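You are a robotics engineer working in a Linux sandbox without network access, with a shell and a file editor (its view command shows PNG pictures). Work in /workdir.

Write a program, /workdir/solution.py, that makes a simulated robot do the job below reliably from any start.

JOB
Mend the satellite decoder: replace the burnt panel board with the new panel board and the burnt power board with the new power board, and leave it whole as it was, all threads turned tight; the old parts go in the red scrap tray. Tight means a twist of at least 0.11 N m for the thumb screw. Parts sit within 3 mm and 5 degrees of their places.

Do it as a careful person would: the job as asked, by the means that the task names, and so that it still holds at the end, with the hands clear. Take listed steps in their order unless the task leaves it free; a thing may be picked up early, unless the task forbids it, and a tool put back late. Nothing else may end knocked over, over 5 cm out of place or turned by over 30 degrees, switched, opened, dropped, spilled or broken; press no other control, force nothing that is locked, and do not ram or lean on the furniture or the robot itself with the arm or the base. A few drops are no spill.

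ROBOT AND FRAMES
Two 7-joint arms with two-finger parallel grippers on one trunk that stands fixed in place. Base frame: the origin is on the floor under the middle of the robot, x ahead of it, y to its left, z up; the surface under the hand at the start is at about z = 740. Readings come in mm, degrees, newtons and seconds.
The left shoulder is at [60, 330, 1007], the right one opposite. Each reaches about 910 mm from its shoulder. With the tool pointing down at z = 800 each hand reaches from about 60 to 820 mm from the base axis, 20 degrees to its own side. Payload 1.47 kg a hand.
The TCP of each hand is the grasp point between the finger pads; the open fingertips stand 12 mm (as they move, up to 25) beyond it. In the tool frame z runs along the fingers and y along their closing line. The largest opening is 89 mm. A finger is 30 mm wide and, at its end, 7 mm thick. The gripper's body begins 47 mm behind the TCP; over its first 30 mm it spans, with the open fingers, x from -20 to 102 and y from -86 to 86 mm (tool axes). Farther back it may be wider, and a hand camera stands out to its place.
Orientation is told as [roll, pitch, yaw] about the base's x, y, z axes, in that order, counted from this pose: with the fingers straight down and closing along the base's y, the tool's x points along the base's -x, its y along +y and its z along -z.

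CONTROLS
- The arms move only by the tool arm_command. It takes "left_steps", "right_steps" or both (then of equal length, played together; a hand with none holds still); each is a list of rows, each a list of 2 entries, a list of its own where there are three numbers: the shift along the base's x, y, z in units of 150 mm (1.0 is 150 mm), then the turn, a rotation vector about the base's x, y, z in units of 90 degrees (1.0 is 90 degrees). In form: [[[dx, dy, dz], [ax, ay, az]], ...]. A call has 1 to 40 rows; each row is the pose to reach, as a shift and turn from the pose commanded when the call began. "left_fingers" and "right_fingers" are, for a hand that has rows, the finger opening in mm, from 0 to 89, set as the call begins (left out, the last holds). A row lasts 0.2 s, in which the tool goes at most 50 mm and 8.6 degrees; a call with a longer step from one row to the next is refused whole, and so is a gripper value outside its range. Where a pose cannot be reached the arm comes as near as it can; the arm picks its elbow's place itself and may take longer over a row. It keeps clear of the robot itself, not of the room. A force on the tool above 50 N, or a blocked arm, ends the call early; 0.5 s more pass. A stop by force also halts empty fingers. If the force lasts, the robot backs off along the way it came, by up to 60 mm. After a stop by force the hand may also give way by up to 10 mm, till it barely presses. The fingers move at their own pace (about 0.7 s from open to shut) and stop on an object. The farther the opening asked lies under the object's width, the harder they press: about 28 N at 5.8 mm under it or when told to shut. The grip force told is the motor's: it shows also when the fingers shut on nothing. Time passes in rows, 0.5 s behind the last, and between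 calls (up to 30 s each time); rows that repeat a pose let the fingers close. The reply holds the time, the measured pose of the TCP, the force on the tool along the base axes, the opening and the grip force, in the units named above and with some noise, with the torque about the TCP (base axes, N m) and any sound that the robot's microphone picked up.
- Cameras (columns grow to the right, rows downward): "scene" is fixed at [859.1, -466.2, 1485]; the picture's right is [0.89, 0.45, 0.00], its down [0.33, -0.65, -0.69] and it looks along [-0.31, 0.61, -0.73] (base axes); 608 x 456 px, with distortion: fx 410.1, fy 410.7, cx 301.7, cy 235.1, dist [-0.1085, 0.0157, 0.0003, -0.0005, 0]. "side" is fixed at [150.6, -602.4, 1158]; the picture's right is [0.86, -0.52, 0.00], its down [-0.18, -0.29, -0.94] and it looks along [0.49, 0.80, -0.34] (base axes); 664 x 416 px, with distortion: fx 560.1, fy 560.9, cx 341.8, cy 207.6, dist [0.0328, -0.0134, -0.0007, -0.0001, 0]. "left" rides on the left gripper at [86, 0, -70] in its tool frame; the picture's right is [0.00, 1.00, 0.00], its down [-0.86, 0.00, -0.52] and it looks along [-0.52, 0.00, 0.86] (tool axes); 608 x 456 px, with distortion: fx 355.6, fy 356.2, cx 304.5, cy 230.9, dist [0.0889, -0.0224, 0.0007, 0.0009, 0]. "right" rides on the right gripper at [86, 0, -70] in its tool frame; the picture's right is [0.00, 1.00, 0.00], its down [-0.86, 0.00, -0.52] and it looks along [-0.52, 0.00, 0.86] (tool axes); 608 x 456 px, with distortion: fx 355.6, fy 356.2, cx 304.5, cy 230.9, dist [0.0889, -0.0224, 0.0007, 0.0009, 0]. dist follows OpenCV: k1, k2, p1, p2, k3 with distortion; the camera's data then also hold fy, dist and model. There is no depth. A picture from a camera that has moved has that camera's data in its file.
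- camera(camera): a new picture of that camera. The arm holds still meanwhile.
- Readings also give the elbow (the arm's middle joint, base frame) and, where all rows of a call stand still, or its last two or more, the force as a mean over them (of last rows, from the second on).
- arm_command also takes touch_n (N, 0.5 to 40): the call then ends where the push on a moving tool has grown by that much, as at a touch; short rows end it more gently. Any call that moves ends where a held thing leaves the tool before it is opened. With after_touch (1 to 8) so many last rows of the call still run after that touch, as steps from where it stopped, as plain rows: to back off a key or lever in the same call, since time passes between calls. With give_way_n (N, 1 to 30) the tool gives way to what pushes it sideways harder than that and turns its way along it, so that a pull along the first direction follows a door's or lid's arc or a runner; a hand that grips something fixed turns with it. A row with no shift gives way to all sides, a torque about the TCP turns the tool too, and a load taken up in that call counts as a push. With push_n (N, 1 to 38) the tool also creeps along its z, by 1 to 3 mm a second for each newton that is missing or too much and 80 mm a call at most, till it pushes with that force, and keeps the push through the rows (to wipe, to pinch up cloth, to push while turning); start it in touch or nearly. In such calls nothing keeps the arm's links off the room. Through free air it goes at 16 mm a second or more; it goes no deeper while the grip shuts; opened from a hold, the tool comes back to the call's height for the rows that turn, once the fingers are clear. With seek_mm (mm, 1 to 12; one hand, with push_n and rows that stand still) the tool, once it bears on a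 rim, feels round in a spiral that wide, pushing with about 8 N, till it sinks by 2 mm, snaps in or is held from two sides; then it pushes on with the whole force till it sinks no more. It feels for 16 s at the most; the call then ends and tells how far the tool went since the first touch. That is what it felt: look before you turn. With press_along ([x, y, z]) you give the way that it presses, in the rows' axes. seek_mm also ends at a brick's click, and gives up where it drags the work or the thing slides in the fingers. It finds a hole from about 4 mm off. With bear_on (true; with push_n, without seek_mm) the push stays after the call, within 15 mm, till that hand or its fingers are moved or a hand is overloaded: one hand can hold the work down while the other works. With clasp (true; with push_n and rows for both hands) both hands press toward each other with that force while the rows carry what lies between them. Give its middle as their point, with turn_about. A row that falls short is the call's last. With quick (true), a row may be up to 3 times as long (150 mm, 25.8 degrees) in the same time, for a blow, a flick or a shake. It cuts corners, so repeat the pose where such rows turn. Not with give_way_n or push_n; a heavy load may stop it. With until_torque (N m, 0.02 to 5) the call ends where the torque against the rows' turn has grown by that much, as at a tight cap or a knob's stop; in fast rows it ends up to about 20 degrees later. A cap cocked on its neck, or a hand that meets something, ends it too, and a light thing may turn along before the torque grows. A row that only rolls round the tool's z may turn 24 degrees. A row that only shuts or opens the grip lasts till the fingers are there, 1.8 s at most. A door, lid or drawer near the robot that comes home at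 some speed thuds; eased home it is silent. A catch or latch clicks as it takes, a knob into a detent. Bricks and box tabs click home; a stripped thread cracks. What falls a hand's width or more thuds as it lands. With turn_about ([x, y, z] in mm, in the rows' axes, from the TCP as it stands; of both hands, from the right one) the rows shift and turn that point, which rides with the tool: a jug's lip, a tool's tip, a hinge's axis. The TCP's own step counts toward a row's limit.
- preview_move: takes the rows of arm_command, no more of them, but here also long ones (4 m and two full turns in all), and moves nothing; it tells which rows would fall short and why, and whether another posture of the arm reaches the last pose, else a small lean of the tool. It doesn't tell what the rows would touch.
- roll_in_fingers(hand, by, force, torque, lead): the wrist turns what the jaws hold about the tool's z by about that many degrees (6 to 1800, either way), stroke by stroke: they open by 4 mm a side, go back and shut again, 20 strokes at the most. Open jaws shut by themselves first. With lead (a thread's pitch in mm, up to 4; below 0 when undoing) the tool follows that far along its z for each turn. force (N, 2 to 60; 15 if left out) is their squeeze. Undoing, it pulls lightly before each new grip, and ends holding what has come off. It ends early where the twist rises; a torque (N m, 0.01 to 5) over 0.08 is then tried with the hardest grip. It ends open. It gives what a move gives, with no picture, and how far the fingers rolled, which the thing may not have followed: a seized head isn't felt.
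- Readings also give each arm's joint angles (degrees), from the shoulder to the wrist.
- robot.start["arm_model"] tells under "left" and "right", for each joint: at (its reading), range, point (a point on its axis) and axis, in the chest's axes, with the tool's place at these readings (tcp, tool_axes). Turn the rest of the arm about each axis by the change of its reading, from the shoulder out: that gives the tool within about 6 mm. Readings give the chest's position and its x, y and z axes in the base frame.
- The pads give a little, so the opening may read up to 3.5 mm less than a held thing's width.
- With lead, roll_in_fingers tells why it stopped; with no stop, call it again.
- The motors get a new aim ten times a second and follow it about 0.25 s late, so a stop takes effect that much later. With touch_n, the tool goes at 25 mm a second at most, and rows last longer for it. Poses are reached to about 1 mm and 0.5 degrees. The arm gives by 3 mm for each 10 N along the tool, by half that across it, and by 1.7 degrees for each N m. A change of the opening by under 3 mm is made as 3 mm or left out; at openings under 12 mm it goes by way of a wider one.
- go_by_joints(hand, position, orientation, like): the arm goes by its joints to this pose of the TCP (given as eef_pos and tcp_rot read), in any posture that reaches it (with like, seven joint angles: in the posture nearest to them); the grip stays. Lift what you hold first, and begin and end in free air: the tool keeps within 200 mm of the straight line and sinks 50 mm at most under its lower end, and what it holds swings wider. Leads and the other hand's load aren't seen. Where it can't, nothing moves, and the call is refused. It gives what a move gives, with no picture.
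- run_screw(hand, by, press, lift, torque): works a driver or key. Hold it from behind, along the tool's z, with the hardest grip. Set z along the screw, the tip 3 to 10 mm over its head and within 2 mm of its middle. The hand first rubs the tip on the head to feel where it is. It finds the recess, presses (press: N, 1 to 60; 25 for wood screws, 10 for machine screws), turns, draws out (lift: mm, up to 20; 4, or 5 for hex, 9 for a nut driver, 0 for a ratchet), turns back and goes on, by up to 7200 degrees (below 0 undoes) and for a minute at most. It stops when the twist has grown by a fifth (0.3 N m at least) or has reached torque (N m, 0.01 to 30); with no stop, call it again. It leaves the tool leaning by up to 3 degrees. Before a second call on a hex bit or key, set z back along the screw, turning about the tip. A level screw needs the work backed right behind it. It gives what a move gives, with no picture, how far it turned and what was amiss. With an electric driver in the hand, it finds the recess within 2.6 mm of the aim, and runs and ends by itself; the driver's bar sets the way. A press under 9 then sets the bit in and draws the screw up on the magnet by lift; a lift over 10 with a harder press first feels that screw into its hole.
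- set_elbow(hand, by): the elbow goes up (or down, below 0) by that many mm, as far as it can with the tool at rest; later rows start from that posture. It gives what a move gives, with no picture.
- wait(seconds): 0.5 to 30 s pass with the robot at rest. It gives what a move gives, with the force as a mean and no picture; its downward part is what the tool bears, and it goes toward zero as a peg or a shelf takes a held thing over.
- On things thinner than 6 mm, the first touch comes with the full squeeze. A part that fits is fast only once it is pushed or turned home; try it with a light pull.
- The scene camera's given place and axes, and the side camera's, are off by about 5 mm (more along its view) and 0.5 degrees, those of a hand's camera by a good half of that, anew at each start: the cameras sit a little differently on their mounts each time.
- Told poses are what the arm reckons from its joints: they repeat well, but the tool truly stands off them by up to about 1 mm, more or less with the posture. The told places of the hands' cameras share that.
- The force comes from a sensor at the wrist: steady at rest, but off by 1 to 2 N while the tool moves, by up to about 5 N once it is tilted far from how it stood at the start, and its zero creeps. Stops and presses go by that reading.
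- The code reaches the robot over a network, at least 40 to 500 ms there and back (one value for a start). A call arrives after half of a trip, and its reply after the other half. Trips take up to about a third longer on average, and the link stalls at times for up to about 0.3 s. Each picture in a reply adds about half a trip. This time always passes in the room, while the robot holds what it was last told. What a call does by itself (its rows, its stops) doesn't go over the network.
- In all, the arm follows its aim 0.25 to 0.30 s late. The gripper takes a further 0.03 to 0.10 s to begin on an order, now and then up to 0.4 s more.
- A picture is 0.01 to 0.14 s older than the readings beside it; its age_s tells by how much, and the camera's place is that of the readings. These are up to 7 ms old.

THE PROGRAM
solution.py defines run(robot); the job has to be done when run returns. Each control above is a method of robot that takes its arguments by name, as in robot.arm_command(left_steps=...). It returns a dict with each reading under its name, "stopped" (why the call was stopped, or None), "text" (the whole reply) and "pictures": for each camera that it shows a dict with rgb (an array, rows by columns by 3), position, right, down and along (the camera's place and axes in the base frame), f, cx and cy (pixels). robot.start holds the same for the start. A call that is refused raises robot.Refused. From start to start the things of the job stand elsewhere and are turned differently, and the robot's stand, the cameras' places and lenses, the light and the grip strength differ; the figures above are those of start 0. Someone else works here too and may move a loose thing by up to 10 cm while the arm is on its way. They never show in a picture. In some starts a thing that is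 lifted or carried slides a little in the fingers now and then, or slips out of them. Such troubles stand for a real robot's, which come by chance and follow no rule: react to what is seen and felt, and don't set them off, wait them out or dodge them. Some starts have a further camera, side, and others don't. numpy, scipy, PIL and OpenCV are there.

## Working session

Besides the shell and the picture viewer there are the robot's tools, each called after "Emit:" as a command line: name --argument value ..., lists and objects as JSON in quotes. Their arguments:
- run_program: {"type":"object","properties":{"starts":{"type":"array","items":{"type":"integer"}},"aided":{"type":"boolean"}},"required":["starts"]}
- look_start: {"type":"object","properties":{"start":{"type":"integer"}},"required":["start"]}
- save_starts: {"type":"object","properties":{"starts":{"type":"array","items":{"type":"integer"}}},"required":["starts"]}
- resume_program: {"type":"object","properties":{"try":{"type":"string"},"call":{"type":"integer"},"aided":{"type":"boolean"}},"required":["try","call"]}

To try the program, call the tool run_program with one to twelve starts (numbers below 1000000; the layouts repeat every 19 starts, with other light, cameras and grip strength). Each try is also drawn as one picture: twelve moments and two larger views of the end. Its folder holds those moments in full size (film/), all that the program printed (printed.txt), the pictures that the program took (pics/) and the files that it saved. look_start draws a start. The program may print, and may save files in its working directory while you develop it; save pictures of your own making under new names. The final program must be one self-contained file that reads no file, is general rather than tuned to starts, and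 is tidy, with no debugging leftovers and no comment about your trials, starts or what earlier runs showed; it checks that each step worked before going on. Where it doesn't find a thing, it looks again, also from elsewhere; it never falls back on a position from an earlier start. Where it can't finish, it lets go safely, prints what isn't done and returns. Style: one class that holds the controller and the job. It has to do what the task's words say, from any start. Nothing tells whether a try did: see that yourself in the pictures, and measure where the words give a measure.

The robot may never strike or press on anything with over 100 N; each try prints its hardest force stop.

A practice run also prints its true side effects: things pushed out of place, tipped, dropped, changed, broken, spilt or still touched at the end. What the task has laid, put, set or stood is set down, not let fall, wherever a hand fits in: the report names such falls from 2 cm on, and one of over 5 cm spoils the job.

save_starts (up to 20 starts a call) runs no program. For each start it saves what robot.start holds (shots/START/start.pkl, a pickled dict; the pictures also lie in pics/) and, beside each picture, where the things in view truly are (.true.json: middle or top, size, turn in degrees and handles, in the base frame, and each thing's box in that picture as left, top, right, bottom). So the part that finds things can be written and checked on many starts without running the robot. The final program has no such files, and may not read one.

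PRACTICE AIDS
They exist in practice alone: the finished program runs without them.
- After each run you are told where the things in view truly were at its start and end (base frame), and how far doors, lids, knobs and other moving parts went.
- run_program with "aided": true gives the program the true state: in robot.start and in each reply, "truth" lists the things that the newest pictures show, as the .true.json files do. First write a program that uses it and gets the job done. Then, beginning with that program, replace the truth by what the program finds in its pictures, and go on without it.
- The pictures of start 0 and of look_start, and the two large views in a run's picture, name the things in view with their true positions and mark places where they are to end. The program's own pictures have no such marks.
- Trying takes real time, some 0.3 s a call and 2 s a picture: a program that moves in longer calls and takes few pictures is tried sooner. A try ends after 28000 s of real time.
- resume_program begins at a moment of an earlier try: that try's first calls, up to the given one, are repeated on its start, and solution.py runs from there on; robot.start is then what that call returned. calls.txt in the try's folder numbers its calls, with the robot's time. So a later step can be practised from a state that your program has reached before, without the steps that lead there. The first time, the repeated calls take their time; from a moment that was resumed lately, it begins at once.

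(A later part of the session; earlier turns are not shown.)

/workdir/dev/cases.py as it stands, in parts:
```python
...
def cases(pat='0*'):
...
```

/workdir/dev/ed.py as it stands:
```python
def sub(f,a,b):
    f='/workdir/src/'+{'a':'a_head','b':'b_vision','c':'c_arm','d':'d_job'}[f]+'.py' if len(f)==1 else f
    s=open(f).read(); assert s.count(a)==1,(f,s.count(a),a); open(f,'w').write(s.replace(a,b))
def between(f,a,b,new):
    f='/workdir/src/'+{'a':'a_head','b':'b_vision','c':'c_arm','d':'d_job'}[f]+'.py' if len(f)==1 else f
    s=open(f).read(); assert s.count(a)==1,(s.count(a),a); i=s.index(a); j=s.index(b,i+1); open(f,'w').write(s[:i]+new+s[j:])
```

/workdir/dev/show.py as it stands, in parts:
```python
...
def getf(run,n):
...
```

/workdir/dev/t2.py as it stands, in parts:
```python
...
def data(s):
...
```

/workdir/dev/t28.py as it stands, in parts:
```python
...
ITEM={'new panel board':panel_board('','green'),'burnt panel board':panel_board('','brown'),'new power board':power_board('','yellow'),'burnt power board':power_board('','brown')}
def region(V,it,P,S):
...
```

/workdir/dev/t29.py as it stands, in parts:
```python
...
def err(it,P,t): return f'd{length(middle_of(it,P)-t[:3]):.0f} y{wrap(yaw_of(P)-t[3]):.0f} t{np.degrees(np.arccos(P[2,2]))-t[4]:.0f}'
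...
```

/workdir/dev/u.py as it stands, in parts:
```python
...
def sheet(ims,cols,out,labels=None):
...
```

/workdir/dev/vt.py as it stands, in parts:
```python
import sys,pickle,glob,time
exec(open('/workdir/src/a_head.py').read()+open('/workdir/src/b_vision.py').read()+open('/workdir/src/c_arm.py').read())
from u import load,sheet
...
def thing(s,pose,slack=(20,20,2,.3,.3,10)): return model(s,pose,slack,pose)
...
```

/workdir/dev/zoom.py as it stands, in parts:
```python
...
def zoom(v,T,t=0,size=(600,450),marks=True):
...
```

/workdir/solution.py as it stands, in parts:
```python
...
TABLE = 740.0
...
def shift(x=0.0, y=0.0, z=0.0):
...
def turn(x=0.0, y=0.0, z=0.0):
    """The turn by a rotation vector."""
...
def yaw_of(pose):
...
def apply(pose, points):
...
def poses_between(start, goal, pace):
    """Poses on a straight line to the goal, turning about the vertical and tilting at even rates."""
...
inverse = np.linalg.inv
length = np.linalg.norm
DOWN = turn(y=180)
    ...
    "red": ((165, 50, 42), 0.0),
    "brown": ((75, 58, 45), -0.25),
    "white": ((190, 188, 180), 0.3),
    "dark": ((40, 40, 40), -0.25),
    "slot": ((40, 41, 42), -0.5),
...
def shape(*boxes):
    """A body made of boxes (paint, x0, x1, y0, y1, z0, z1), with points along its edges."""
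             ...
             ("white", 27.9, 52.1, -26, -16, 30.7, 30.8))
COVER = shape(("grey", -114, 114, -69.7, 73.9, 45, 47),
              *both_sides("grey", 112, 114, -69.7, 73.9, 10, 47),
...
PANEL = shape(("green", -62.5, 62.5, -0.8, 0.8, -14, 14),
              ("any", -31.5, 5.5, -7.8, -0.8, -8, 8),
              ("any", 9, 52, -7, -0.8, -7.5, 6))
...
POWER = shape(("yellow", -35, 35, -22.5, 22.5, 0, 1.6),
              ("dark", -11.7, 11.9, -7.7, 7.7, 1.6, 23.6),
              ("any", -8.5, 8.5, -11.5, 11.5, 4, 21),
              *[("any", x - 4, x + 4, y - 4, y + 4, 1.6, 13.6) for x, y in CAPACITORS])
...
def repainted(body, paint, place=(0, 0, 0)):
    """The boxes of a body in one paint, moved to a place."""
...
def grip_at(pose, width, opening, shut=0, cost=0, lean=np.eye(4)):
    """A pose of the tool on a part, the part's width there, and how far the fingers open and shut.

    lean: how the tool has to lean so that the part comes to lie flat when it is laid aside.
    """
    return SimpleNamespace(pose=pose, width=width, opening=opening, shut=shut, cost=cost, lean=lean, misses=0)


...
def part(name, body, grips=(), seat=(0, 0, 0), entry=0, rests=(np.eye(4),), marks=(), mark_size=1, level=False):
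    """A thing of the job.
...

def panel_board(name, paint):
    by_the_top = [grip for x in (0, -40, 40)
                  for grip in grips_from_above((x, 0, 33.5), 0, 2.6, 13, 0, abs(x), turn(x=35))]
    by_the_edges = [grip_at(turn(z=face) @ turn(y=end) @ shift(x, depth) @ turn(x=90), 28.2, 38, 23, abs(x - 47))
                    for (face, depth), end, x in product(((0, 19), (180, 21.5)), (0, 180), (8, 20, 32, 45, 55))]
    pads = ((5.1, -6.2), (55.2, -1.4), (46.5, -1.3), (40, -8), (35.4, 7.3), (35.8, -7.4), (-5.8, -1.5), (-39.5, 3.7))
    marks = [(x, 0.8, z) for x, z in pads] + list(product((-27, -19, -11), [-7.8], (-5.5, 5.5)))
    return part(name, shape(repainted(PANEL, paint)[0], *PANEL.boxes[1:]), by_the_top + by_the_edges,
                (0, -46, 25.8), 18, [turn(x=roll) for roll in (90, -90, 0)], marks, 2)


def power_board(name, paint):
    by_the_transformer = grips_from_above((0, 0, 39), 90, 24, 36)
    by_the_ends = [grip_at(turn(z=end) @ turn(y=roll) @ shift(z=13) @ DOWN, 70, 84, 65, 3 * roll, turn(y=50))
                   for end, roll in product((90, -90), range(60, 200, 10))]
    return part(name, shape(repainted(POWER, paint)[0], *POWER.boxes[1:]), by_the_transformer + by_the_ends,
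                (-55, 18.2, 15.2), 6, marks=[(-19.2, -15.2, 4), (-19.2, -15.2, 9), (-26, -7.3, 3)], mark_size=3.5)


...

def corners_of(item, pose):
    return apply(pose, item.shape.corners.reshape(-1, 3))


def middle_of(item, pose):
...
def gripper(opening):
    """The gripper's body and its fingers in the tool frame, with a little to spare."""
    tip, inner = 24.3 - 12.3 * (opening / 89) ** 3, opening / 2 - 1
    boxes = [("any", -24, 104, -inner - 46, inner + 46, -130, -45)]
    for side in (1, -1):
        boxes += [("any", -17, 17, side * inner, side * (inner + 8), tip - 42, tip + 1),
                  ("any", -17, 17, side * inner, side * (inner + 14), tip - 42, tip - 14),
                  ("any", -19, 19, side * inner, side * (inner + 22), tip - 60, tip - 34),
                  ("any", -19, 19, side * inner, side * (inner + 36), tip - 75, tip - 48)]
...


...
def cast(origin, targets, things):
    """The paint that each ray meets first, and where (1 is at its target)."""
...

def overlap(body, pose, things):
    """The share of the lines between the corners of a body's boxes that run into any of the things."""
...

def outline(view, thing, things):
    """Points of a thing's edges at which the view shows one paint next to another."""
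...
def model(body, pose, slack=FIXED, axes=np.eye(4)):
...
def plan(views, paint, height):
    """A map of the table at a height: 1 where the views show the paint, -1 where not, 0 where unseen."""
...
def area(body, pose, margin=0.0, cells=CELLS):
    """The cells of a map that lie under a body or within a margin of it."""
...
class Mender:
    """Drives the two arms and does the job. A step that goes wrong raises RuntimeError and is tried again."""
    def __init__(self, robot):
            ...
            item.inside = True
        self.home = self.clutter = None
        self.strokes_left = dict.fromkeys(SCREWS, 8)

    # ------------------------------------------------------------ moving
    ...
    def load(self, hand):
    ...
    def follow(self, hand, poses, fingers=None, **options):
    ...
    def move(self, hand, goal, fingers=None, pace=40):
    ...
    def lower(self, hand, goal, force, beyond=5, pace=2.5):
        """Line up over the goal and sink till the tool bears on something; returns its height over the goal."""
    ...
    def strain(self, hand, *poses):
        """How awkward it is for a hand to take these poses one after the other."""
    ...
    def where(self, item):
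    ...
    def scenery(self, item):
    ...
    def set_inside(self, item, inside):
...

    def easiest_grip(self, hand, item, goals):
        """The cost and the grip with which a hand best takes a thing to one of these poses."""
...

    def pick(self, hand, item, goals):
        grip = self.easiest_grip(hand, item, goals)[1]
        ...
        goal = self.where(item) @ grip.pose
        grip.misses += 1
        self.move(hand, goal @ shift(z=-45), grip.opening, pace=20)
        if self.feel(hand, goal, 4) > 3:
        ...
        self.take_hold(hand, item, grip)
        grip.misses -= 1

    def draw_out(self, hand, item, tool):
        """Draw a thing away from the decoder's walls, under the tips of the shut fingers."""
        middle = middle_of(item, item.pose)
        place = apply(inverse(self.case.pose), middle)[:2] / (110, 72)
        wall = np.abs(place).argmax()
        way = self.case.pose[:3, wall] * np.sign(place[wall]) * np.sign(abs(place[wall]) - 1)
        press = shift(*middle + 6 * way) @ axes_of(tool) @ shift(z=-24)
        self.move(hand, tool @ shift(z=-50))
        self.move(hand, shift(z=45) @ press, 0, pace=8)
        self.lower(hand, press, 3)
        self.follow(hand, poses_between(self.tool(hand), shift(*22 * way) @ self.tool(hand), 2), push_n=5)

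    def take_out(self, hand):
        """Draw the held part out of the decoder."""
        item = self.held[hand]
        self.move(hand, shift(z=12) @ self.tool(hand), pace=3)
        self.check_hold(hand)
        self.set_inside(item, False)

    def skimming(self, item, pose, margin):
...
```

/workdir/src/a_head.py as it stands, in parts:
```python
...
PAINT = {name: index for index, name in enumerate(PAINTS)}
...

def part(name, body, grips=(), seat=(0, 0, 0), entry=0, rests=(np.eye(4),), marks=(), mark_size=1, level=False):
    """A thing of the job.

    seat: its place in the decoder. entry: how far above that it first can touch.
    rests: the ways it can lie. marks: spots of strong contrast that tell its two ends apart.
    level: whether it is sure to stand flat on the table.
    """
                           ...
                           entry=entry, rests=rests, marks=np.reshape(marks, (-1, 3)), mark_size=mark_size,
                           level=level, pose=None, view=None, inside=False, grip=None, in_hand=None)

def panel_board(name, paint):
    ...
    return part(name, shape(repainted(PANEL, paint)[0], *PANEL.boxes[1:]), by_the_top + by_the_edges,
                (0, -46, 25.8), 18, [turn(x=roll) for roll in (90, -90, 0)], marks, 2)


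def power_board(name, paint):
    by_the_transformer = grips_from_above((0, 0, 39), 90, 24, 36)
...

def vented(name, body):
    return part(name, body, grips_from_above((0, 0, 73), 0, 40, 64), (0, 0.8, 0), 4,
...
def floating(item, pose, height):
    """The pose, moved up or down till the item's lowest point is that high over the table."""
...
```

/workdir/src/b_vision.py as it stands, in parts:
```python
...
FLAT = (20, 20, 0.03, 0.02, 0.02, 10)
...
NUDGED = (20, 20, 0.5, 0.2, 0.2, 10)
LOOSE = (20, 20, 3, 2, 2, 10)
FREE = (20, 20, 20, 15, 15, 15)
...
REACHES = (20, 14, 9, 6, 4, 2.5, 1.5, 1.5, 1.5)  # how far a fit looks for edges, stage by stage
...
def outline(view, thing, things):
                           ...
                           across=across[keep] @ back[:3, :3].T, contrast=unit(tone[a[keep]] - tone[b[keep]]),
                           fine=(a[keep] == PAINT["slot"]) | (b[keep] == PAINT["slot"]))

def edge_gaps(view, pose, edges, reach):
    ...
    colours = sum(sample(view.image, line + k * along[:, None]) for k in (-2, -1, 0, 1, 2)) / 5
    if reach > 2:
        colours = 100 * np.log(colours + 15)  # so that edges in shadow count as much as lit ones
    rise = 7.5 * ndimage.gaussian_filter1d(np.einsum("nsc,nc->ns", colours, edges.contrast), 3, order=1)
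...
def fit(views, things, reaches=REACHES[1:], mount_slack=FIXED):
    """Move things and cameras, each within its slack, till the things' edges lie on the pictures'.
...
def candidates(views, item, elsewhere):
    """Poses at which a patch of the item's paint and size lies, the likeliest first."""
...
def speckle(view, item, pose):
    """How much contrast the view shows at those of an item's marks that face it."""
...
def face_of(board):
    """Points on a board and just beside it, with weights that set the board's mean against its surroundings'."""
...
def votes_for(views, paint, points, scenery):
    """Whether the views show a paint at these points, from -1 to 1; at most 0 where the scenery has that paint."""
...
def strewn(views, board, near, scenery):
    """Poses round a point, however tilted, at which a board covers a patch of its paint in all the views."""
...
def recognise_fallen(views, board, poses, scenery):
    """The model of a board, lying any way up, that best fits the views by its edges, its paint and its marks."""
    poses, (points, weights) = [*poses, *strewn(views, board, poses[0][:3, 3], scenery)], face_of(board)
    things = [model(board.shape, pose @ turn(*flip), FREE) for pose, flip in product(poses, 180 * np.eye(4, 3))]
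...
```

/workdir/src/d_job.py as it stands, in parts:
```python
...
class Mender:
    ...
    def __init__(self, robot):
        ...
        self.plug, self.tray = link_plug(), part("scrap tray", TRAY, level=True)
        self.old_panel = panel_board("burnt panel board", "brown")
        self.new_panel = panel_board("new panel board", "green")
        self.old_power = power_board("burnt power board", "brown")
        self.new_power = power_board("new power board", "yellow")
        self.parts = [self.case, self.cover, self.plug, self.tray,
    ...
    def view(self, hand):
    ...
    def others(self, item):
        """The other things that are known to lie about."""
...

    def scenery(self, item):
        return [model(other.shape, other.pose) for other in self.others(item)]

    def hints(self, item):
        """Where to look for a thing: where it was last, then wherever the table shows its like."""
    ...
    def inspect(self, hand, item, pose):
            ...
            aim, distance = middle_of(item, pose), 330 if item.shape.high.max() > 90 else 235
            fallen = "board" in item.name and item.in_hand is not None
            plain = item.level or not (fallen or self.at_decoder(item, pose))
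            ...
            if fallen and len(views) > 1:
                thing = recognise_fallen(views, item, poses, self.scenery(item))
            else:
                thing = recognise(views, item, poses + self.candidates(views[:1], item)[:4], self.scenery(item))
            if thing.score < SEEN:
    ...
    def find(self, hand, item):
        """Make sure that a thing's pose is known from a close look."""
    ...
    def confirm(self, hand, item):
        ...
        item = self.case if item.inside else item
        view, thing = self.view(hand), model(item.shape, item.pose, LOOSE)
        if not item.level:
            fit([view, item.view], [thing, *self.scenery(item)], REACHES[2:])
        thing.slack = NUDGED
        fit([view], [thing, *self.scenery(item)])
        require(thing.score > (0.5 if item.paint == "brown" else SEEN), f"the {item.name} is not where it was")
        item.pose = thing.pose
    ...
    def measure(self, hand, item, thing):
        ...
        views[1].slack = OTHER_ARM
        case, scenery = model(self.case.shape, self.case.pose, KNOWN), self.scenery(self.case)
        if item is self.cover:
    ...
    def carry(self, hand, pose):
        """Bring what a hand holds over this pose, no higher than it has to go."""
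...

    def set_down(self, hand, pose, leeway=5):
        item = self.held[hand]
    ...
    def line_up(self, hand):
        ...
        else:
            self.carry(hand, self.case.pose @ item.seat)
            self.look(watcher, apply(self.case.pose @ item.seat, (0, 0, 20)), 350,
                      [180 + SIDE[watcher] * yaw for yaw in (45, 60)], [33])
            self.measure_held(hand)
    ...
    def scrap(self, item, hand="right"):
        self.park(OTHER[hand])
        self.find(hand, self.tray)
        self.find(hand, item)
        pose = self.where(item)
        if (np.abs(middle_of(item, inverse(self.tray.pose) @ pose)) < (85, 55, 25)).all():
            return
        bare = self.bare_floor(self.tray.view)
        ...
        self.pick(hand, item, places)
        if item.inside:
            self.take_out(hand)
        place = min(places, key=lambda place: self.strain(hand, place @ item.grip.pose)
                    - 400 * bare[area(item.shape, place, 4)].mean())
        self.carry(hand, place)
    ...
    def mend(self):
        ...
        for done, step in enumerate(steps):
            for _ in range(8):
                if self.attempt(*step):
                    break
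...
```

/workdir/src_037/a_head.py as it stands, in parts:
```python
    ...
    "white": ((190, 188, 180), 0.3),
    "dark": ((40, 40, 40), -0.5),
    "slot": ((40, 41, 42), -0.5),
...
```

View /workdir/v/a.png

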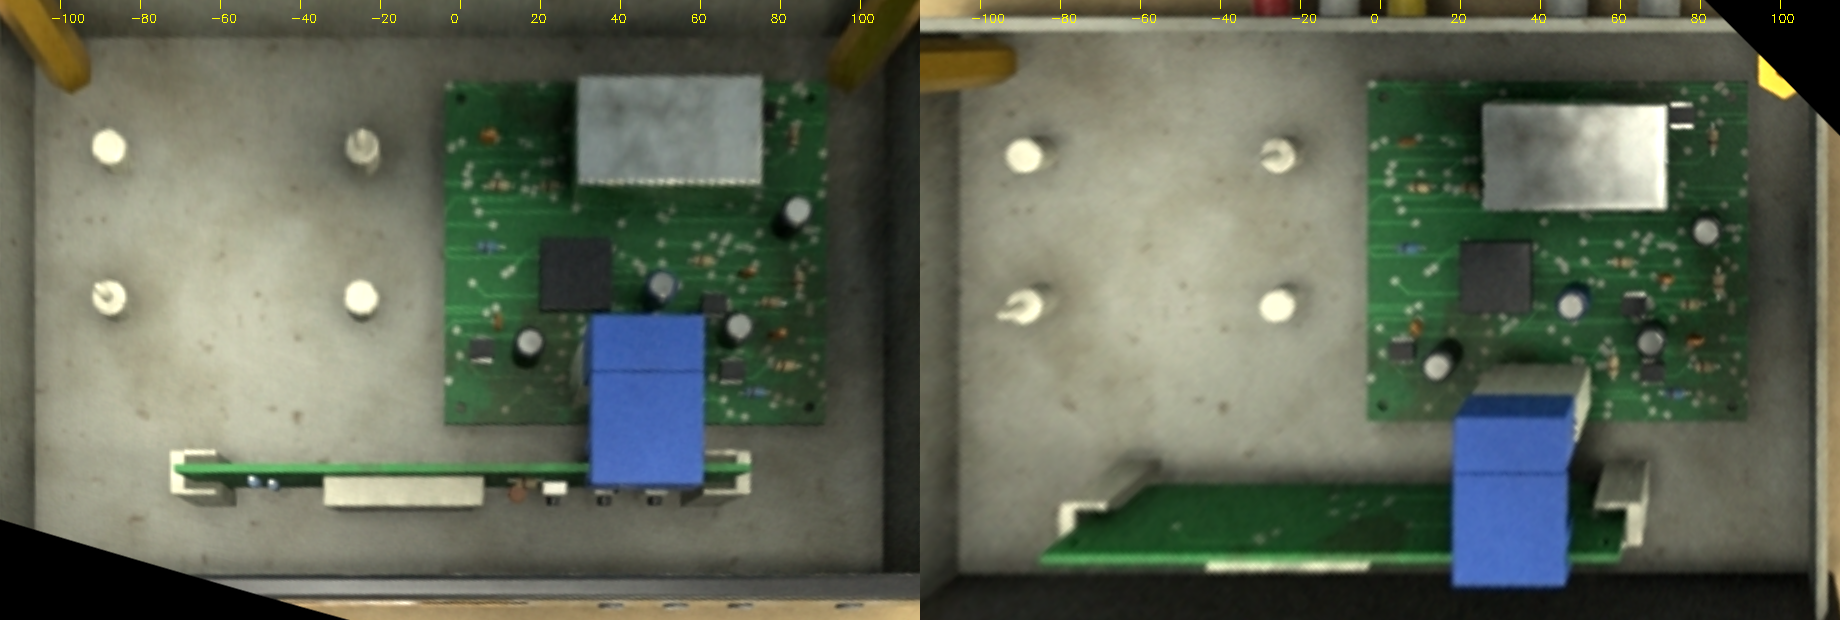

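```bash
cd /workdir && cat > /tmp/e.py <<'E'
from ed import *
sub('a','"brown": ((75, 58, 45), -0.25),','"brown": ((98, 84, 60), -0.05),')
sub('a','"dark": ((40, 40, 40), -0.25),','"dark": ((40, 40, 40), -0.5),')
sub('a','''COVER = shape((''','''# Stand-offs and capacitors in the decoder (x, y, top): too small to measure, but they can be in a finger's way.
STUDS = shape(*[("any", x - 3.5, x + 3.5, y - 3.5, y + 3.5, 5, top) for x, y, top in (
    (-86, 0, 21), (-86, 36, 15), (-24, 0, 15), (-24, 36, 21), (16, -13, 18), (48, 0, 18), (68, -8, 16), (81, 19, 18))])
COVER = shape((''')
between('a','def panel_board(','    pads = (','''def panel_board(name, paint):
    grips = []
    for roll, x in product((0, -25, 25, 180, 155, 205), (0, -40, 40)):
        grips += [grip_at(turn(x=roll) @ shift(x, 0, 33.5) @ turn(z=half) @ DOWN, 2.6, 18 if roll else 13,
                          cost=abs(x) + 60 * bool(roll), lean=turn(x=35)) for half in (0, 180)]
    for (face, depth), end in product(((0, 19), (180, 21.5)), (0, 180)):
        side = turn(z=face) @ turn(y=end)
        grips += [grip_at(side @ shift(x, depth) @ turn(x=90), 28.2, 38, 23, abs(x - 47)) for x in (8, 20, 32, 45, 55)]
        grips += [grip_at(side @ turn(x=roll) @ shift(x, 20.5 + face / 180) @ turn(x=90), 28.2, 33, 23,
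                          50 + abs(x - 47) / 3 + 4 * abs(roll)) for x, roll in product(range(-66, 67, 11), (-8, 0, 8))]
    grips += [grip_at(shift(-13, -26.5) @ turn(y=end) @ turn(x=-90), 16, 24, 11, 90) for end in (0, 180)]
''')
sub('a','*PANEL.boxes[1:]), by_the_top + by_the_edges,','*PANEL.boxes[1:]), grips,')
sub('a','''    return part(name, shape(repainted(POWER, paint)[0], *POWER.boxes[1:]), by_the_transformer + by_the_ends,
                (-55, 18.2, 15.2), 6, marks''','''    plate, core = repainted(POWER, paint)[0], repainted(POWER, "grey" if paint == "brown" else "dark")[1]
    return part(name, shape(plate, core, *POWER.boxes[2:]), by_the_transformer + by_the_ends,
                (-55, 18.2, 15.2), 6, marks''')
sub('b','''side * (inner + 14), tip - 42, tip - 14),
                  ("any", -19, 19, side * inner, side * (inner + 22), tip - 60, tip - 34),''','''side * (inner + 14), tip - 42, tip - 7),
                  ("any", -19, 19, side * inner, side * (inner + 22), tip - 60, tip - 38),''')
between('b','def overlap(','def outline(','''def blocked(body, pose, things):
    """How likely a body that comes down to about this pose is held up by one of the things, from 0 to 1."""
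    shares = np.array(list(product(np.linspace(0, 1, 12), np.linspace(0, 1, 4), (0, 1))))[:, None]
    points = apply(pose, body.low + shares * (body.high - body.low)).reshape(-1, 3)
    misses = np.array(list(product((-1.2, 0, 1.2), (-1.2, 0, 1.2), [0])))
    points = (points[points[:, 2] < TABLE + 62] + misses[:, None]).reshape(-1, 3)
    depths = 100 - 100 * cast(points + (0, 0, 100), points, things)[1].reshape(len(misses), -1)
    return np.clip((depths.max(1, initial=0) - 1) / 5, 0, 1).mean()


''')
between('d','    def easiest_grip(','    def pick(','''    def obstacles(self, item):
        """Models of what stands round a thing that lies loose."""
        near = area(item.shape, item.pose, 100)
        return [thing for thing in (*self.scenery(item), model(STUDS, self.case.pose))
                if (near & area(thing.shape, thing.pose)).any()]

    def easiest_grip(self, hand, item, goals):
        """The cost and the grip with which a hand best takes a thing to one of these poses."""
        pose, best = self.where(item), (np.inf, None)
        grips = grips_at(item, pose)
        costs = np.array([grip.cost for grip in grips], float)
        if item.view and not item.inside:
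            things, covered = self.obstacles(item), (plan([item.view], "table", 4) < 0) & ~area(item.shape, pose, 5)
            for number, grip in enumerate(grips):
                body, tool = gripper(grip.opening), pose @ grip.pose
                costs[number] += covered[area(shape(*gripper(grip.opening + 10).boxes[1::4]), tool)].sum()
                costs[number] += 800 * blocked(body, tool, things)
                costs[number] += 25 * max(TABLE - 2.5 - apply(tool, body.corners)[..., 2].min(), 0)
                costs[number] += 120 * sum(length((tool - miss)[:3, 3]) < 12 for miss in self.misses)
        for cost, grip in sorted(zip(costs, grips), key=lambda choice: choice[0]):
            if cost < best[0]:
                cost += min(self.strain(hand, pose @ grip.pose, goal @ grip.pose) for goal in goals)
                best = min(best, (cost, grip), key=lambda choice: choice[0])
        return best

''')
sub('d','''        grip.misses += 1
''','''        self.misses.append(goal)
''')
sub('d','''        grip.misses -= 1
''','''        self.misses.clear()
''')
sub('a',', lean=lean, misses=0)',', lean=lean)')
sub('d','''        self.home = self.clutter = None
''','''        self.home = self.clutter = None
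        self.misses = []  # poses of the tool at which a grip has failed since the last good one
''')
sub('a','''def corners_of(item, pose):''','''def grips_at(item, pose):
    """The grips of an item that come from above, more or less, when it lies like this."""
    return [grip for grip in item.grips if (pose @ grip.pose)[2, 2] < -0.68]


def corners_of(item, pose):''')
between('d','    def draw_out(','    def take_out(','''    def draw_out(self, hand, item, tool):
        """Drag a thing under the tips of the shut fingers to where they can get round it, unless they can here."""
        things, top = self.obstacles(item), middle_of(item, item.pose) + (0, 0, 5)
        press = shift(*top + (0, 0, 24)) @ turn(z=yaw_of(tool @ DOWN)) @ DOWN

        def hindrance(way):
            pose = way @ item.pose
            return (min(blocked(gripper(grip.opening), pose @ grip.pose, things) for grip in grips_at(item, pose))
                    + blocked(item.shape, pose, things) / 2 + blocked(gripper(0), way @ press, things) / 2
                    + length(way[:3, 3]) / 100)

        way = min((shift(*15 * self.case.pose[:2, :2] @ step) for step in product((0, -1, 1), repeat=2)), key=hindrance)
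        if way[:3, 3].any():
            self.move(hand, tool @ shift(z=-50))
            self.move(hand, shift(z=45) @ press, 0, pace=8)
            self.lower(hand, press, 3)
            self.follow(hand, poses_between(self.tool(hand), way @ self.tool(hand), 2), push_n=4)

''')
E
PYTHONPATH=$PYTHONPATH:/workdir/dev python /tmp/e.py && python build.py final && cd dev && cat > t32.py <<'E'
import sys; sys.path.insert(0,'/workdir')
from t9 import getf,time,desc
from cases import cases
from solution import *
import pickle,zlib,glob
def mender(run,n):
    f=max((int(x.split('_')[-1][:-4]),x) for x in glob.glob(f'/workdir/runs/{run}/state_*.pkl') if int(x.split('_')[-1][:-4])<=n)[1]
    st=pickle.loads(zlib.decompress(open(f,'rb').read()))
    m=Mender(SimpleNamespace(start=pickle.load(open('/workdir/shots/0/start.pkl','rb'))))
    for k in ('reading','arms','home','clutter','mounts','gains'): setattr(m,k,st[k])
    for a,b in zip(m.parts,st['parts']):
        for k in ('pose','view','inside','in_hand'): setattr(a,k,getattr(b,k))
    p=m.cover.pose; m.set_inside(m.cover,m.cover.inside); m.cover.pose=p
    return m
if __name__=='__main__':
  seen=set()
  for r,n,k,t,b in cases():
    if len(sys.argv)>1 and not any(a in f'{r}:{n}' for a in sys.argv[1:]): continue
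    key=(r,k,tuple(round(v/10) for v in t[:3]))
    if key in seen: continue
    _,V,T=getf(r,n); m=mender(r,n); it=next(p for p in m.parts if p.name==k)
    if length(middle_of(it,T[0].pose)-t[:3])>9: continue
    seen.add(key)
    it.pose,it.view=T[0].pose,V[-1]; t0=time.time()
    c,g=m.easiest_grip('left' if 'new' in k else 'right',it,[it.pose]); rel=inverse(m.case.pose)@it.pose
    if g is None: print(r,n,k[:9],'NONE'); continue
    S=m.obstacles(it); B=np.array([blocked(gripper(q.opening),it.pose@q.pose,S) for q in grips_at(it,it.pose)])
    print(r,n,k[:9],rel[:3,3].round(),f't{t[4]} cost {c:.0f} blk {blocked(gripper(g.opening),it.pose@g.pose,S):.2f} free {(B<.3).sum()}/{len(B)} w{g.width} o{g.opening}',g.pose[:3,3].round(),f'{time.time()-t0:.1f}s')
E
python t32.py
```

```text
029_start3 170 new panel [-16. -43.  21.] t90 cost 227 blk 0.00 free 4/88 w28.2 o33 [-55.  20.  -3.] 3.0s
029_start3 186 new panel [-15. -45.  21.] t90 cost 813 blk 0.67 free 0/88 w28.2 o33 [-66.  20.  -3.] 2.9s
029_start3 250 new panel [-13. -57.  21.] t89 cost 658 blk 0.67 free 0/88 w28.2 o38 [-45.  19.  -0.] 3.0s
029_start33 169 new panel [-167.  -34.    7.] t90 cost 4 blk 0.00 free 78/88 w28.2 o38 [45. 19.  0.] 7.8s
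029_start34 189 new panel [ -7. -53.  20.] t93 cost 911 blk 1.00 free 0/88 w28.2 o38 [32. 19.  0.] 3.3s
029_start34 237 new panel [ -6. -52.  20.] t93 cost 908 blk 1.00 free 0/88 w28.2 o38 [-45.  19.  -0.] 3.2s
029_start4 173 new panel [-50. -27.  18.] t87 cost 265 blk 0.17 free 2/88 w28.2 o33 [-66.  20.  -0.] 5.8s
029_start5 189 new panel [-77. -33.  28.] t68 cost 70 blk 0.00 free 31/94 w28.2 o38 [-55.  19.  -0.] 3.9s
029_start5 239 new panel [-124.  -41.   22.] t89 cost 56 blk 0.00 free 60/88 w28.2 o38 [-32.  19.  -0.] 4.0s
030_start34 189 new panel [ -7. -53.  20.] t93 cost 911 blk 1.00 free 0/88 w28.2 o38 [32. 19.  0.] 3.2s
030_start34 209 new panel [ -9. -37.  16.] t90 cost 145 blk 0.00 free 4/88 w28.2 o33 [-11.  20.  -0.] 4.1s
031_start11 223 burnt pow [-41.  30.  16.] t15 cost 18 blk 0.00 free 2/2 w24 o36 [ 0.  0. 39.] 0.1s
031_start11 263 new power [-149.   17.   -1.] t0 cost 1 blk 0.00 free 2/2 w24 o36 [ 0.  0. 39.] 0.2s
031_start33 238 burnt pow [-29.  46.  17.] t25 cost 880 blk 1.00 free 0/4 w24 o36 [ 0.  0. 39.] 0.3s
031_start33 260 burnt pow [-34.  39.  17.] t18 cost 24 blk 0.00 free 2/2 w24 o36 [ 0.  0. 39.] 0.1s
031_start34 347 new power [-42.  -4.   5.] t123 cost 0 blk 0.00 free 2/2 w24 o36 [ 0.  0. 39.] 0.1s
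031_start9 373 burnt pow [158. 174.  13.] t26 cost 20 blk 0.00 free 2/2 w24 o36 [ 0.  0. 39.] 0.1s
037_start53 237 new power [-56.  19.  15.] t0 cost 0 blk 0.00 free 2/2 w24 o36 [ 0.  0. 39.] 0.1s
037_start63 231 new power [-147.  -19.    0.] t0 cost 0 blk 0.00 free 2/2 w24 o36 [ 0.  0. 39.] 0.2s
039_start65 172 new panel [-21. -46.  22.] t89 cost 813 blk 0.67 free 0/88 w28.2 o33 [-66.  20.  -3.] 4.1s
039_start65 192 new panel [-23. -40.  16.] t48 cost 413 blk 0.33 free 0/74 w2.6 o18 [ 0. 14. 30.] 4.3s
039_start65 212 new panel [-24. -35.  16.] t77 cost 731 blk 0.68 free 0/88 w28.2 o33 [ 0. 20.  3.] 4.8s
039_start65 252 new panel [-22. -19.  14.] t90 cost 789 blk 0.76 free 0/88 w28.2 o33 [11. 20.  3.] 7.7s
039_start65 292 new panel [-25. -27.  14.] t90 cost 621 blk 0.55 free 0/88 w28.2 o33 [11. 20.  3.] 7.7s
039_start66 140 burnt pan [313. 163.   5.] t90 cost 894 blk 0.89 free 0/88 w28.2 o33 [-44.  20.  -3.] 1.1s
039_start66 194 new panel [-10. -50.  20.] t92 cost 921 blk 1.00 free 0/88 w28.2 o38 [-45.  19.  -0.] 3.4s
039_start66 214 new panel [-13. -40.  17.] t66 cost 818 blk 0.75 free 0/94 w28.2 o33 [-11.  20.   3.] 4.4s
039_start66 234 new panel [-14. -39.  17.] t68 cost 764 blk 0.68 free 0/94 w28.2 o33 [-11.  20.   3.] 4.2s
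039_start66 274 new panel [-14. -35.  15.] t90 cost 130 blk 0.00 free 2/88 w28.2 o33 [ 0. 20.  0.] 3.9s
039_start67 140 burnt pan [67. 16. 24.] t90 cost 77 blk 0.00 free 28/88 w28.2 o33 [66. 20.  0.] 5.0s
039_start67 162 burnt pan [67. 16. 24.] t91 cost 83 blk 0.00 free 27/88 w28.2 o33 [66. 20.  0.] 4.7s
039_start67 244 new panel [-331.  -80.    7.] t90 cost 12 blk 0.00 free 88/88 w28.2 o38 [-45.  19.  -0.] 0.1s
039_start67 337 burnt pow [167. 234.  22.] t16 cost 52 blk 0.00 free 2/2 w24 o36 [ 0.  0. 39.] 0.1s
039_start67 360 burnt pow [262. 280.   5.] t0 cost 25 blk 0.00 free 2/2 w24 o36 [ 0.  0. 39.] 0.0s
039_start67 386 new power [-79.  20.  18.] t18 cost 34 blk 0.00 free 2/2 w24 o36 [ 0.  0. 39.] 0.1s
039_start68 235 new power [-184.   23.    1.] t0 cost 0 blk 0.00 free 2/2 w24 o36 [ 0.  0. 39.] 0.2s
039_start69 140 burnt pan [57. 16. 22.] t95 cost 96 blk 0.00 free 27/88 w28.2 o33 [66. 20.  0.] 4.9s
039_start69 197 new panel [-34. -33.  30.] t68 cost 196 blk 0.00 free 19/94 w28.2 o33 [-11.  20.  -0.] 5.3s
039_start69 216 new panel [-240.  -45.    7.] t90 cost 2 blk 0.00 free 88/88 w28.2 o38 [45. 19.  0.] 4.1s
039_start70 169 new panel [-71. -40.  34.] t88 cost 126 blk 0.00 free 35/88 w28.2 o38 [45. 19.  0.] 1.4s
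039_start70 188 new panel [-290.  -53.    6.] t90 cost 2 blk 0.00 free 88/88 w28.2 o38 [45. 19.  0.] 0.1s
039_start70 208 new panel [-217.  -46.    6.] t90 cost 2 blk 0.00 free 88/88 w28.2 o38 [45. 19.  0.] 3.8s
039_start70 293 burnt pow [167. 178.   6.] t0 cost 0 blk 0.00 free 2/2 w24 o36 [ 0.  0. 39.] 0.1s
039_start71 140 burnt pan [161.  74.   8.] t90 cost 60 blk 0.00 free 35/88 w28.2 o33 [33. 20.  0.] 8.8s
039_start71 220 burnt pan [166.  70.   8.] t90 cost 61 blk 0.00 free 33/94 w2.6 o18 [ 0. 14. 30.] 9.8s
039_start72 162 burnt pan [37.  6. 17.] t90 cost 349 blk 0.23 free 2/88 w28.2 o33 [44. 20.  3.] 6.5s
```

```bash
cd /workdir && cat > /tmp/e.py <<'E'
from ed import *
s=open('/workdir/src/b_vision.py').read(); i=s.index('    poses, (points, weights) = [*poses')
open('/workdir/src/b_vision.py','w').write(s[:i]+'''    tilted, level = [*poses, *strewn(views, board, poses[0][:3, 3], scenery)], candidates(views, board, False)[:2]
    flips, (points, weights) = [turn(*flip) for flip in 180 * np.eye(4, 3)], face_of(board)
    things = [model(board.shape, pose @ flip, FREE) for pose, flip in product(tilted, flips)]
    things += [model(board.shape, floating(board, pose @ flip, 0), FLAT) for pose, flip in product(level, flips)]
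    for thing in things:
        fit(views, [thing, *scenery], REACHES[2:])
    votes = votes_for(views, board.paint, np.array([apply(thing.pose, points) for thing in things]), scenery)
    for thing, paint in zip(things, votes @ weights):
        marks = np.mean([speckle(view, board, thing.pose) for view in views])
        thing.score = (thing.score + paint) / 2 + marks - (0.15 if thing.slack is FREE else 0.1)
    return max(things, key=lambda thing: thing.score)
''')
E
PYTHONPATH=$PYTHONPATH:/workdir/dev python /tmp/e.py && cd dev && cat > t30.py <<'E'
from t29 import *
seen={}; L=[]
for r,n,k,t,b in cases():
    if len(sys.argv)>2 and not any(a in f'{r}:{n}' for a in sys.argv[2:]): continue
    key=(r,k,tuple(round(v/20) for v in t[:3])); seen[key]=seen.get(key,0)+1
    if seen[key]<=(5 if 'burnt' in k else 1): L.append((r,n,k,t))
for r,n,k,t in L[int(sys.argv[1])::2]:
    _,V,T=getf(r,n); it=ITEM[k]; S=T[0].scenery; t0=time.time()
    m=recognise_fallen(V,it,[T[0].starts[0],S[0].pose@it.seat],S)
    print(r,n,k[:9],f'aim {length(T[0].starts[0][:2,3]-t[:2]):.0f} {m.score:.2f} reg {region(V,it,m.pose,S):.2f} sp {np.mean([speckle(v,it,m.pose) for v in V]):.2f}',err(it,m.pose,t),'FLAT'*(m.slack is FLAT),f'{time.time()-t0:.0f}s',flush=True)
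E
cat > t30 <<'E'
export OMP_NUM_THREADS=1 OPENBLAS_NUM_THREADS=1
(python t30.py 0 "$@" > /tmp/o1 &  python t30.py 1 "$@" > /tmp/o2; wait); sort /tmp/o1 /tmp/o2
E
sh t30 039_start72 039_start71 039_start67 039_start69:140 039_start66:1 039_start70:293 031_start33 031_start11:223 031_start8 037_start42
```

```text
031_start11 223 burnt pow aim 4 0.93 reg 0.65 sp 0.37 d4 y0 t-0  18s
031_start33 238 burnt pow aim 13 0.83 reg 0.37 sp 0.37 d5 y-0 t-1  19s
031_start33 260 burnt pow aim 11 0.93 reg 0.70 sp 0.33 d5 y0 t0  20s
031_start8 456 burnt pow aim 94 0.79 reg 0.55 sp 0.37 d25 y-2 t41  19s
037_start42 138 burnt pan aim 54 0.95 reg 0.62 sp 0.37 d2 y0 t1  18s
037_start42 144 burnt pan aim 72 1.05 reg 0.79 sp 0.38 d2 y0 t-0  18s
037_start42 162 burnt pan aim 103 1.05 reg 0.84 sp 0.35 d2 y0 t-1  15s
037_start42 168 burnt pan aim 87 1.06 reg 0.78 sp 0.37 d2 y0 t-2  14s
037_start42 186 burnt pan aim 99 1.09 reg 0.81 sp 0.38 d1 y-1 t-1  17s
039_start66 140 burnt pan aim 11 0.89 reg 0.90 sp 0.26 d1 y-0 t2  28s
039_start66 156 burnt pan aim 3 0.89 reg 0.90 sp 0.27 d1 y-0 t3  30s
039_start66 194 new panel aim 10 1.03 reg 0.93 sp 0.21 d2 y-0 t-0  33s
039_start67 140 burnt pan aim 21 0.96 reg 0.81 sp 0.29 d2 y-0 t0  35s
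039_start67 162 burnt pan aim 1 0.95 reg 0.79 sp 0.30 d1 y-0 t1  34s
039_start67 184 burnt pan aim 1 0.95 reg 0.77 sp 0.30 d1 y-0 t1  33s
039_start67 206 burnt pan aim 1 0.96 reg 0.80 sp 0.30 d2 y0 t1  34s
039_start67 244 new panel aim 65 1.18 reg 1.05 sp 0.26 d1 y0 t-0 FLAT 24s
039_start67 337 burnt pow aim 3 0.85 reg 0.49 sp 0.44 d6 y0 t-1  28s
039_start67 360 burnt pow aim 10 1.19 reg 0.94 sp 0.44 d0 y-0 t2  27s
039_start67 386 new power aim 2 1.15 reg 0.72 sp 0.45 d4 y0 t-1  27s
039_start69 140 burnt pan aim 14 0.90 reg 0.84 sp 0.24 d1 y0 t-2  34s
039_start70 293 burnt pow aim 48 1.10 reg 0.71 sp 0.48 d1 y0 t1  32s
039_start71 140 burnt pan aim 18 0.93 reg 0.81 sp 0.24 d1 y-0 t0 FLAT 36s
039_start71 158 burnt pan aim 5 0.91 reg 0.75 sp 0.26 d1 y-0 t0 FLAT 34s
039_start71 180 burnt pan aim 5 0.90 reg 0.76 sp 0.25 d0 y-0 t0 FLAT 36s
039_start71 198 burnt pan aim 6 0.89 reg 0.75 sp 0.25 d0 y0 t0 FLAT 35s
039_start71 220 burnt pan aim 5 0.89 reg 0.73 sp 0.25 d0 y1 t0 FLAT 36s
039_start72 140 burnt pan aim 6 0.76 reg 0.79 sp 0.25 d3 y-1 t-11  36s
039_start72 156 burnt pan aim 17 0.76 reg 0.80 sp 0.26 d2 y-1 t-9  36s
039_start72 162 burnt pan aim 17 0.77 reg 0.81 sp 0.26 d2 y-1 t-9  35s
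039_start72 184 burnt pan aim 8 0.74 reg 0.81 sp 0.26 d2 y-0 t-8  36s
039_start72 199 burnt pan aim 17 0.76 reg 0.79 sp 0.26 d2 y-0 t-10  36s
```

```bash
cd /workdir/dev && cat > t33.py <<'E'
from t29 import *
r,n=sys.argv[1].split(':'); k,V,T=getf(r,n); it=ITEM[k]; S=T[0].scenery[:2]
m=recognise_fallen(V,it,[T[0].starts[0],S[0].pose@it.seat],S)
sheet([zoom(v,[m,*S]) for v in V],3,'a',['']*3)
E
python t33.py 039_start72:184
```

```text
(no output)
```

View /workdir/v/a.png

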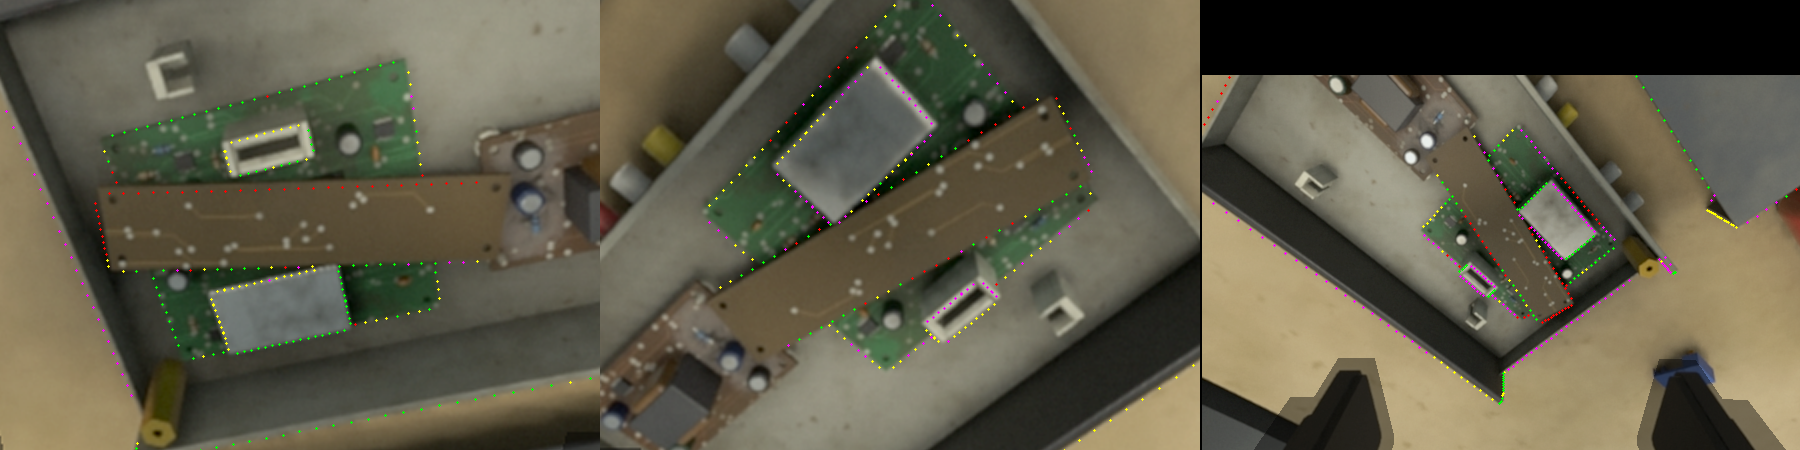

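```bash
cd /workdir && cat > /tmp/e.py <<'E'
from ed import *
sub('a','"brown": ((98, 84, 60), -0.05),','"brown": ((98, 86, 60), 0.02),')
between('d','    def scenery(self','    def hints(','''    def scenery(self, item, pose):
        """Models of the other things that are near an item at this pose."""
        near = area(item.shape, pose, 110)
        return [model(other.shape, other.pose) for other in self.others(item)
                if (near & area(other.shape, other.pose)).any()]

''')
between('d','    def obstacles(self','    def easiest_grip(','''    def obstacles(self, item):
        return [*self.scenery(item, item.pose), model(STUDS, self.case.pose)]

''')
sub('d','recognise_fallen(views, item, poses, self.scenery(item))','recognise_fallen(views, item, poses, self.scenery(item, pose))')
sub('d','item)[:4], self.scenery(item))','item)[:4], self.scenery(item, pose))')
sub('d','''        view, thing = self.view(hand), model(item.shape, item.pose, LOOSE)
        if not item.level:
            fit([view, item.view], [thing, *self.scenery(item)], REACHES[2:])
        thing.slack = NUDGED
        fit([view], [thing, *self.scenery(item)])
''','''        view, thing, scenery = self.view(hand), model(item.shape, item.pose, LOOSE), self.scenery(item, item.pose)
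        if not item.level:
            fit([view, item.view], [thing, *scenery], REACHES[2:])
        thing.slack = NUDGED
        fit([view], [thing, *scenery])
''')
sub('d','self.scenery(self.case)','self.scenery(self.case, self.case.pose)')
sub('/workdir/dev/t30.py','S=T[0].scenery;','S=[s for s in T[0].scenery if (area(it.shape,T[0].starts[0],110)&area(s.shape,s.pose)).any()];')
sub('/workdir/dev/t30.py','S[0].pose@it.seat','T[0].scenery[0].pose@it.seat')
E
PYTHONPATH=$PYTHONPATH:/workdir/dev python /tmp/e.py && cd dev && sh t30 039_start72 039_start67:140 039_start67:337 039_start69:140  031_start33 031_start11:223 031_start8 037_start42:138
```

```text
031_start11 223 burnt pow aim 4 0.83 reg 0.65 sp 0.37 d5 y-1 t0  19s
031_start33 238 burnt pow aim 13 0.60 reg 0.39 sp 0.38 d5 y-0 t-1  20s
031_start33 260 burnt pow aim 11 0.80 reg 0.73 sp 0.33 d5 y-1 t0  19s
031_start8 456 burnt pow aim 94 0.65 reg 0.43 sp 0.30 d32 y-1 t32  19s
037_start42 138 burnt pan aim 54 0.98 reg 0.61 sp 0.37 d2 y0 t-0  20s
039_start67 140 burnt pan aim 21 1.03 reg 0.81 sp 0.29 d2 y-0 t-0  23s
039_start67 337 burnt pow aim 3 0.98 reg 0.53 sp 0.43 d4 y-0 t-1  15s
039_start69 140 burnt pan aim 14 0.94 reg 0.85 sp 0.24 d2 y0 t-0  20s
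039_start72 140 burnt pan aim 6 0.99 reg 0.81 sp 0.26 d1 y-1 t-0  24s
039_start72 156 burnt pan aim 17 1.00 reg 0.83 sp 0.26 d1 y-1 t-0  23s
039_start72 162 burnt pan aim 17 0.99 reg 0.81 sp 0.25 d1 y-1 t-0  23s
039_start72 184 burnt pan aim 8 0.99 reg 0.80 sp 0.26 d1 y-0 t1  23s
039_start72 199 burnt pan aim 17 0.99 reg 0.81 sp 0.25 d1 y-0 t-0  23s
```

```bash
cd /workdir && cat > /tmp/e.py <<'E'
from ed import *
sub('b','''                           fine=(a[keep] == PAINT["slot"]) | (b[keep] == PAINT["slot"]))''','''                           fine=(a[keep] == PAINT["slot"]) | (b[keep] == PAINT["slot"]),
                           dull=thing.shape.paint[0] == PAINT["brown"])''')
sub('b','    if reach > 2:\n','    if reach > 2 or edges.dull:\n')
sub('a','"brown": ((98, 86, 60), 0.02),','"brown": ((98, 85, 60), 0.0),')
E
PYTHONPATH=$PYTHONPATH:/workdir/dev python /tmp/e.py && cd dev && sh t30 039_start72:1[48] 039_start72:140 039_start72:184 039_start71:140 039_start66:140 039_start67:140 039_start67:337 039_start69:140  031_start33 031_start11:223 031_start8 037_start42:138
```

```text
031_start11 223 burnt pow aim 4 0.99 reg 0.64 sp 0.38 d5 y-0 t0  19s
031_start33 238 burnt pow aim 13 0.88 reg 0.38 sp 0.37 d4 y-0 t-2  20s
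031_start33 260 burnt pow aim 11 0.98 reg 0.69 sp 0.33 d5 y0 t0  19s
031_start8 456 burnt pow aim 94 0.74 reg 0.46 sp 0.34 d29 y-1 t34  18s
037_start42 138 burnt pan aim 54 1.01 reg 0.61 sp 0.37 d2 y0 t2  19s
039_start66 140 burnt pan aim 11 1.06 reg 0.91 sp 0.26 d1 y0 t-2  6s
039_start67 140 burnt pan aim 21 1.00 reg 0.82 sp 0.29 d2 y-0 t-1  23s
039_start67 337 burnt pow aim 3 0.97 reg 0.53 sp 0.44 d4 y-0 t-1  15s
039_start69 140 burnt pan aim 14 0.95 reg 0.85 sp 0.24 d2 y0 t-2  20s
039_start71 140 burnt pan aim 18 0.95 reg 0.81 sp 0.24 d1 y-0 t0 FLAT 29s
039_start72 140 burnt pan aim 6 0.95 reg 0.81 sp 0.27 d2 y-1 t-4  23s
039_start72 184 burnt pan aim 8 0.95 reg 0.80 sp 0.27 d1 y-0 t-3  23s
```

```bash
cd /workdir && cat > /tmp/e.py <<'E'
from ed import *
between('a','def part(name','    seat: its place','''def part(name, body, grips=(), seat=(0, 0, 0), entry=0, rests=(np.eye(4),), marks=(), mark_size=1, route=(),
         level=False):
    """A thing of the job.

''')
sub('a','''    level: whether it is sure''','''    route: places in the decoder's frame by which it is carried, to keep it over the bare table where that can be.
    level: whether it is sure''')
sub('a','level=level, pose=None','route=route, level=level, pose=None')
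sub('a','def panel_board(name, paint):','def panel_board(name, paint, *route):')
sub('a','def power_board(name, paint):','def power_board(name, paint, *route):')
sub('a','(90, -90, 0)], marks, 2)','(90, -90, 0)], marks, 2, route)')
between('a','    return part(name, shape(plate, core','def vented','''    return part(name, shape(plate, core, *POWER.boxes[2:]), by_the_transformer + by_the_ends, (-55, 18.2, 15.2), 6,
                marks=[(-19.2, -15.2, 4), (-19.2, -15.2, 9), (-26, -7.3, 3)], mark_size=3.5, route=route)


''')
sub('d','"burnt panel board", "brown")','"burnt panel board", "brown", (0, -115), (190, -115))')
sub('d','"new panel board", "green")','"new panel board", "green", (-170, -115), (0, -115))')
sub('d','"burnt power board", "brown")','"burnt power board", "brown", (175, 18))')
sub('d','"new power board", "yellow")','"new power board", "yellow", (-185, 18))')
sub('d','''    def set_down(self, hand''','''    def carry_along(self, hand):
        """Take the held part along its route into the decoder or out of it."""
        for place in self.held[hand].route:
            self.carry(hand, self.case.pose @ shift(*place))

    def set_down(self, hand''')
sub('d','''        else:
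            self.carry(hand, self.case.pose @ item.seat)
''','''        else:
            self.carry_along(hand)
            self.carry(hand, self.case.pose @ item.seat)
''')
sub('d','''        if item.inside:
            self.take_out(hand)
        place = min(''','''        if item.inside:
            self.take_out(hand)
            self.carry_along(hand)
        place = min(''')
sub('d','''        self.find(hand, self.tray)
        self.find(hand, item)
''','''        self.find(hand, self.tray)
        if item is self.old_power and item.inside and len(self.misses) > 1:  # it may have been pushed off its pins
            self.set_inside(item, False)
        self.find(hand, item)
''')
sub('d','''fallen = "board" in item.name and item.in_hand is not None''','''fallen = "board" in item.name and (item.in_hand is not None or item.paint == "brown")''')
sub('d','for _ in range(8):\n                if self.attempt','for _ in range(12):\n                if self.attempt')
E
PYTHONPATH=$PYTHONPATH:/workdir/dev python /tmp/e.py && cd dev && cat > t34.py <<'E'
from t2 import *
ims=[]
for s in range(19):
    V,T=data(s); S=[V[k] for k in ('s0','s1','s2','s3')]
    im=np.dstack([((np.max([plan([v],'table',0) for v in S],0)+1)*127).astype(np.uint8)]*3).copy()
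    for x,y in ((335,210),(335,100),(335,0),(335,-100),(335,-270),(468,-195),(468,165)): cv2.circle(im,((y+540)//3,(x-150)//3),3,(0,0,255),-1)
    ims.append(im)
sheet(ims,5,'a')
E
python t34.py
```

```text
(no output)
```

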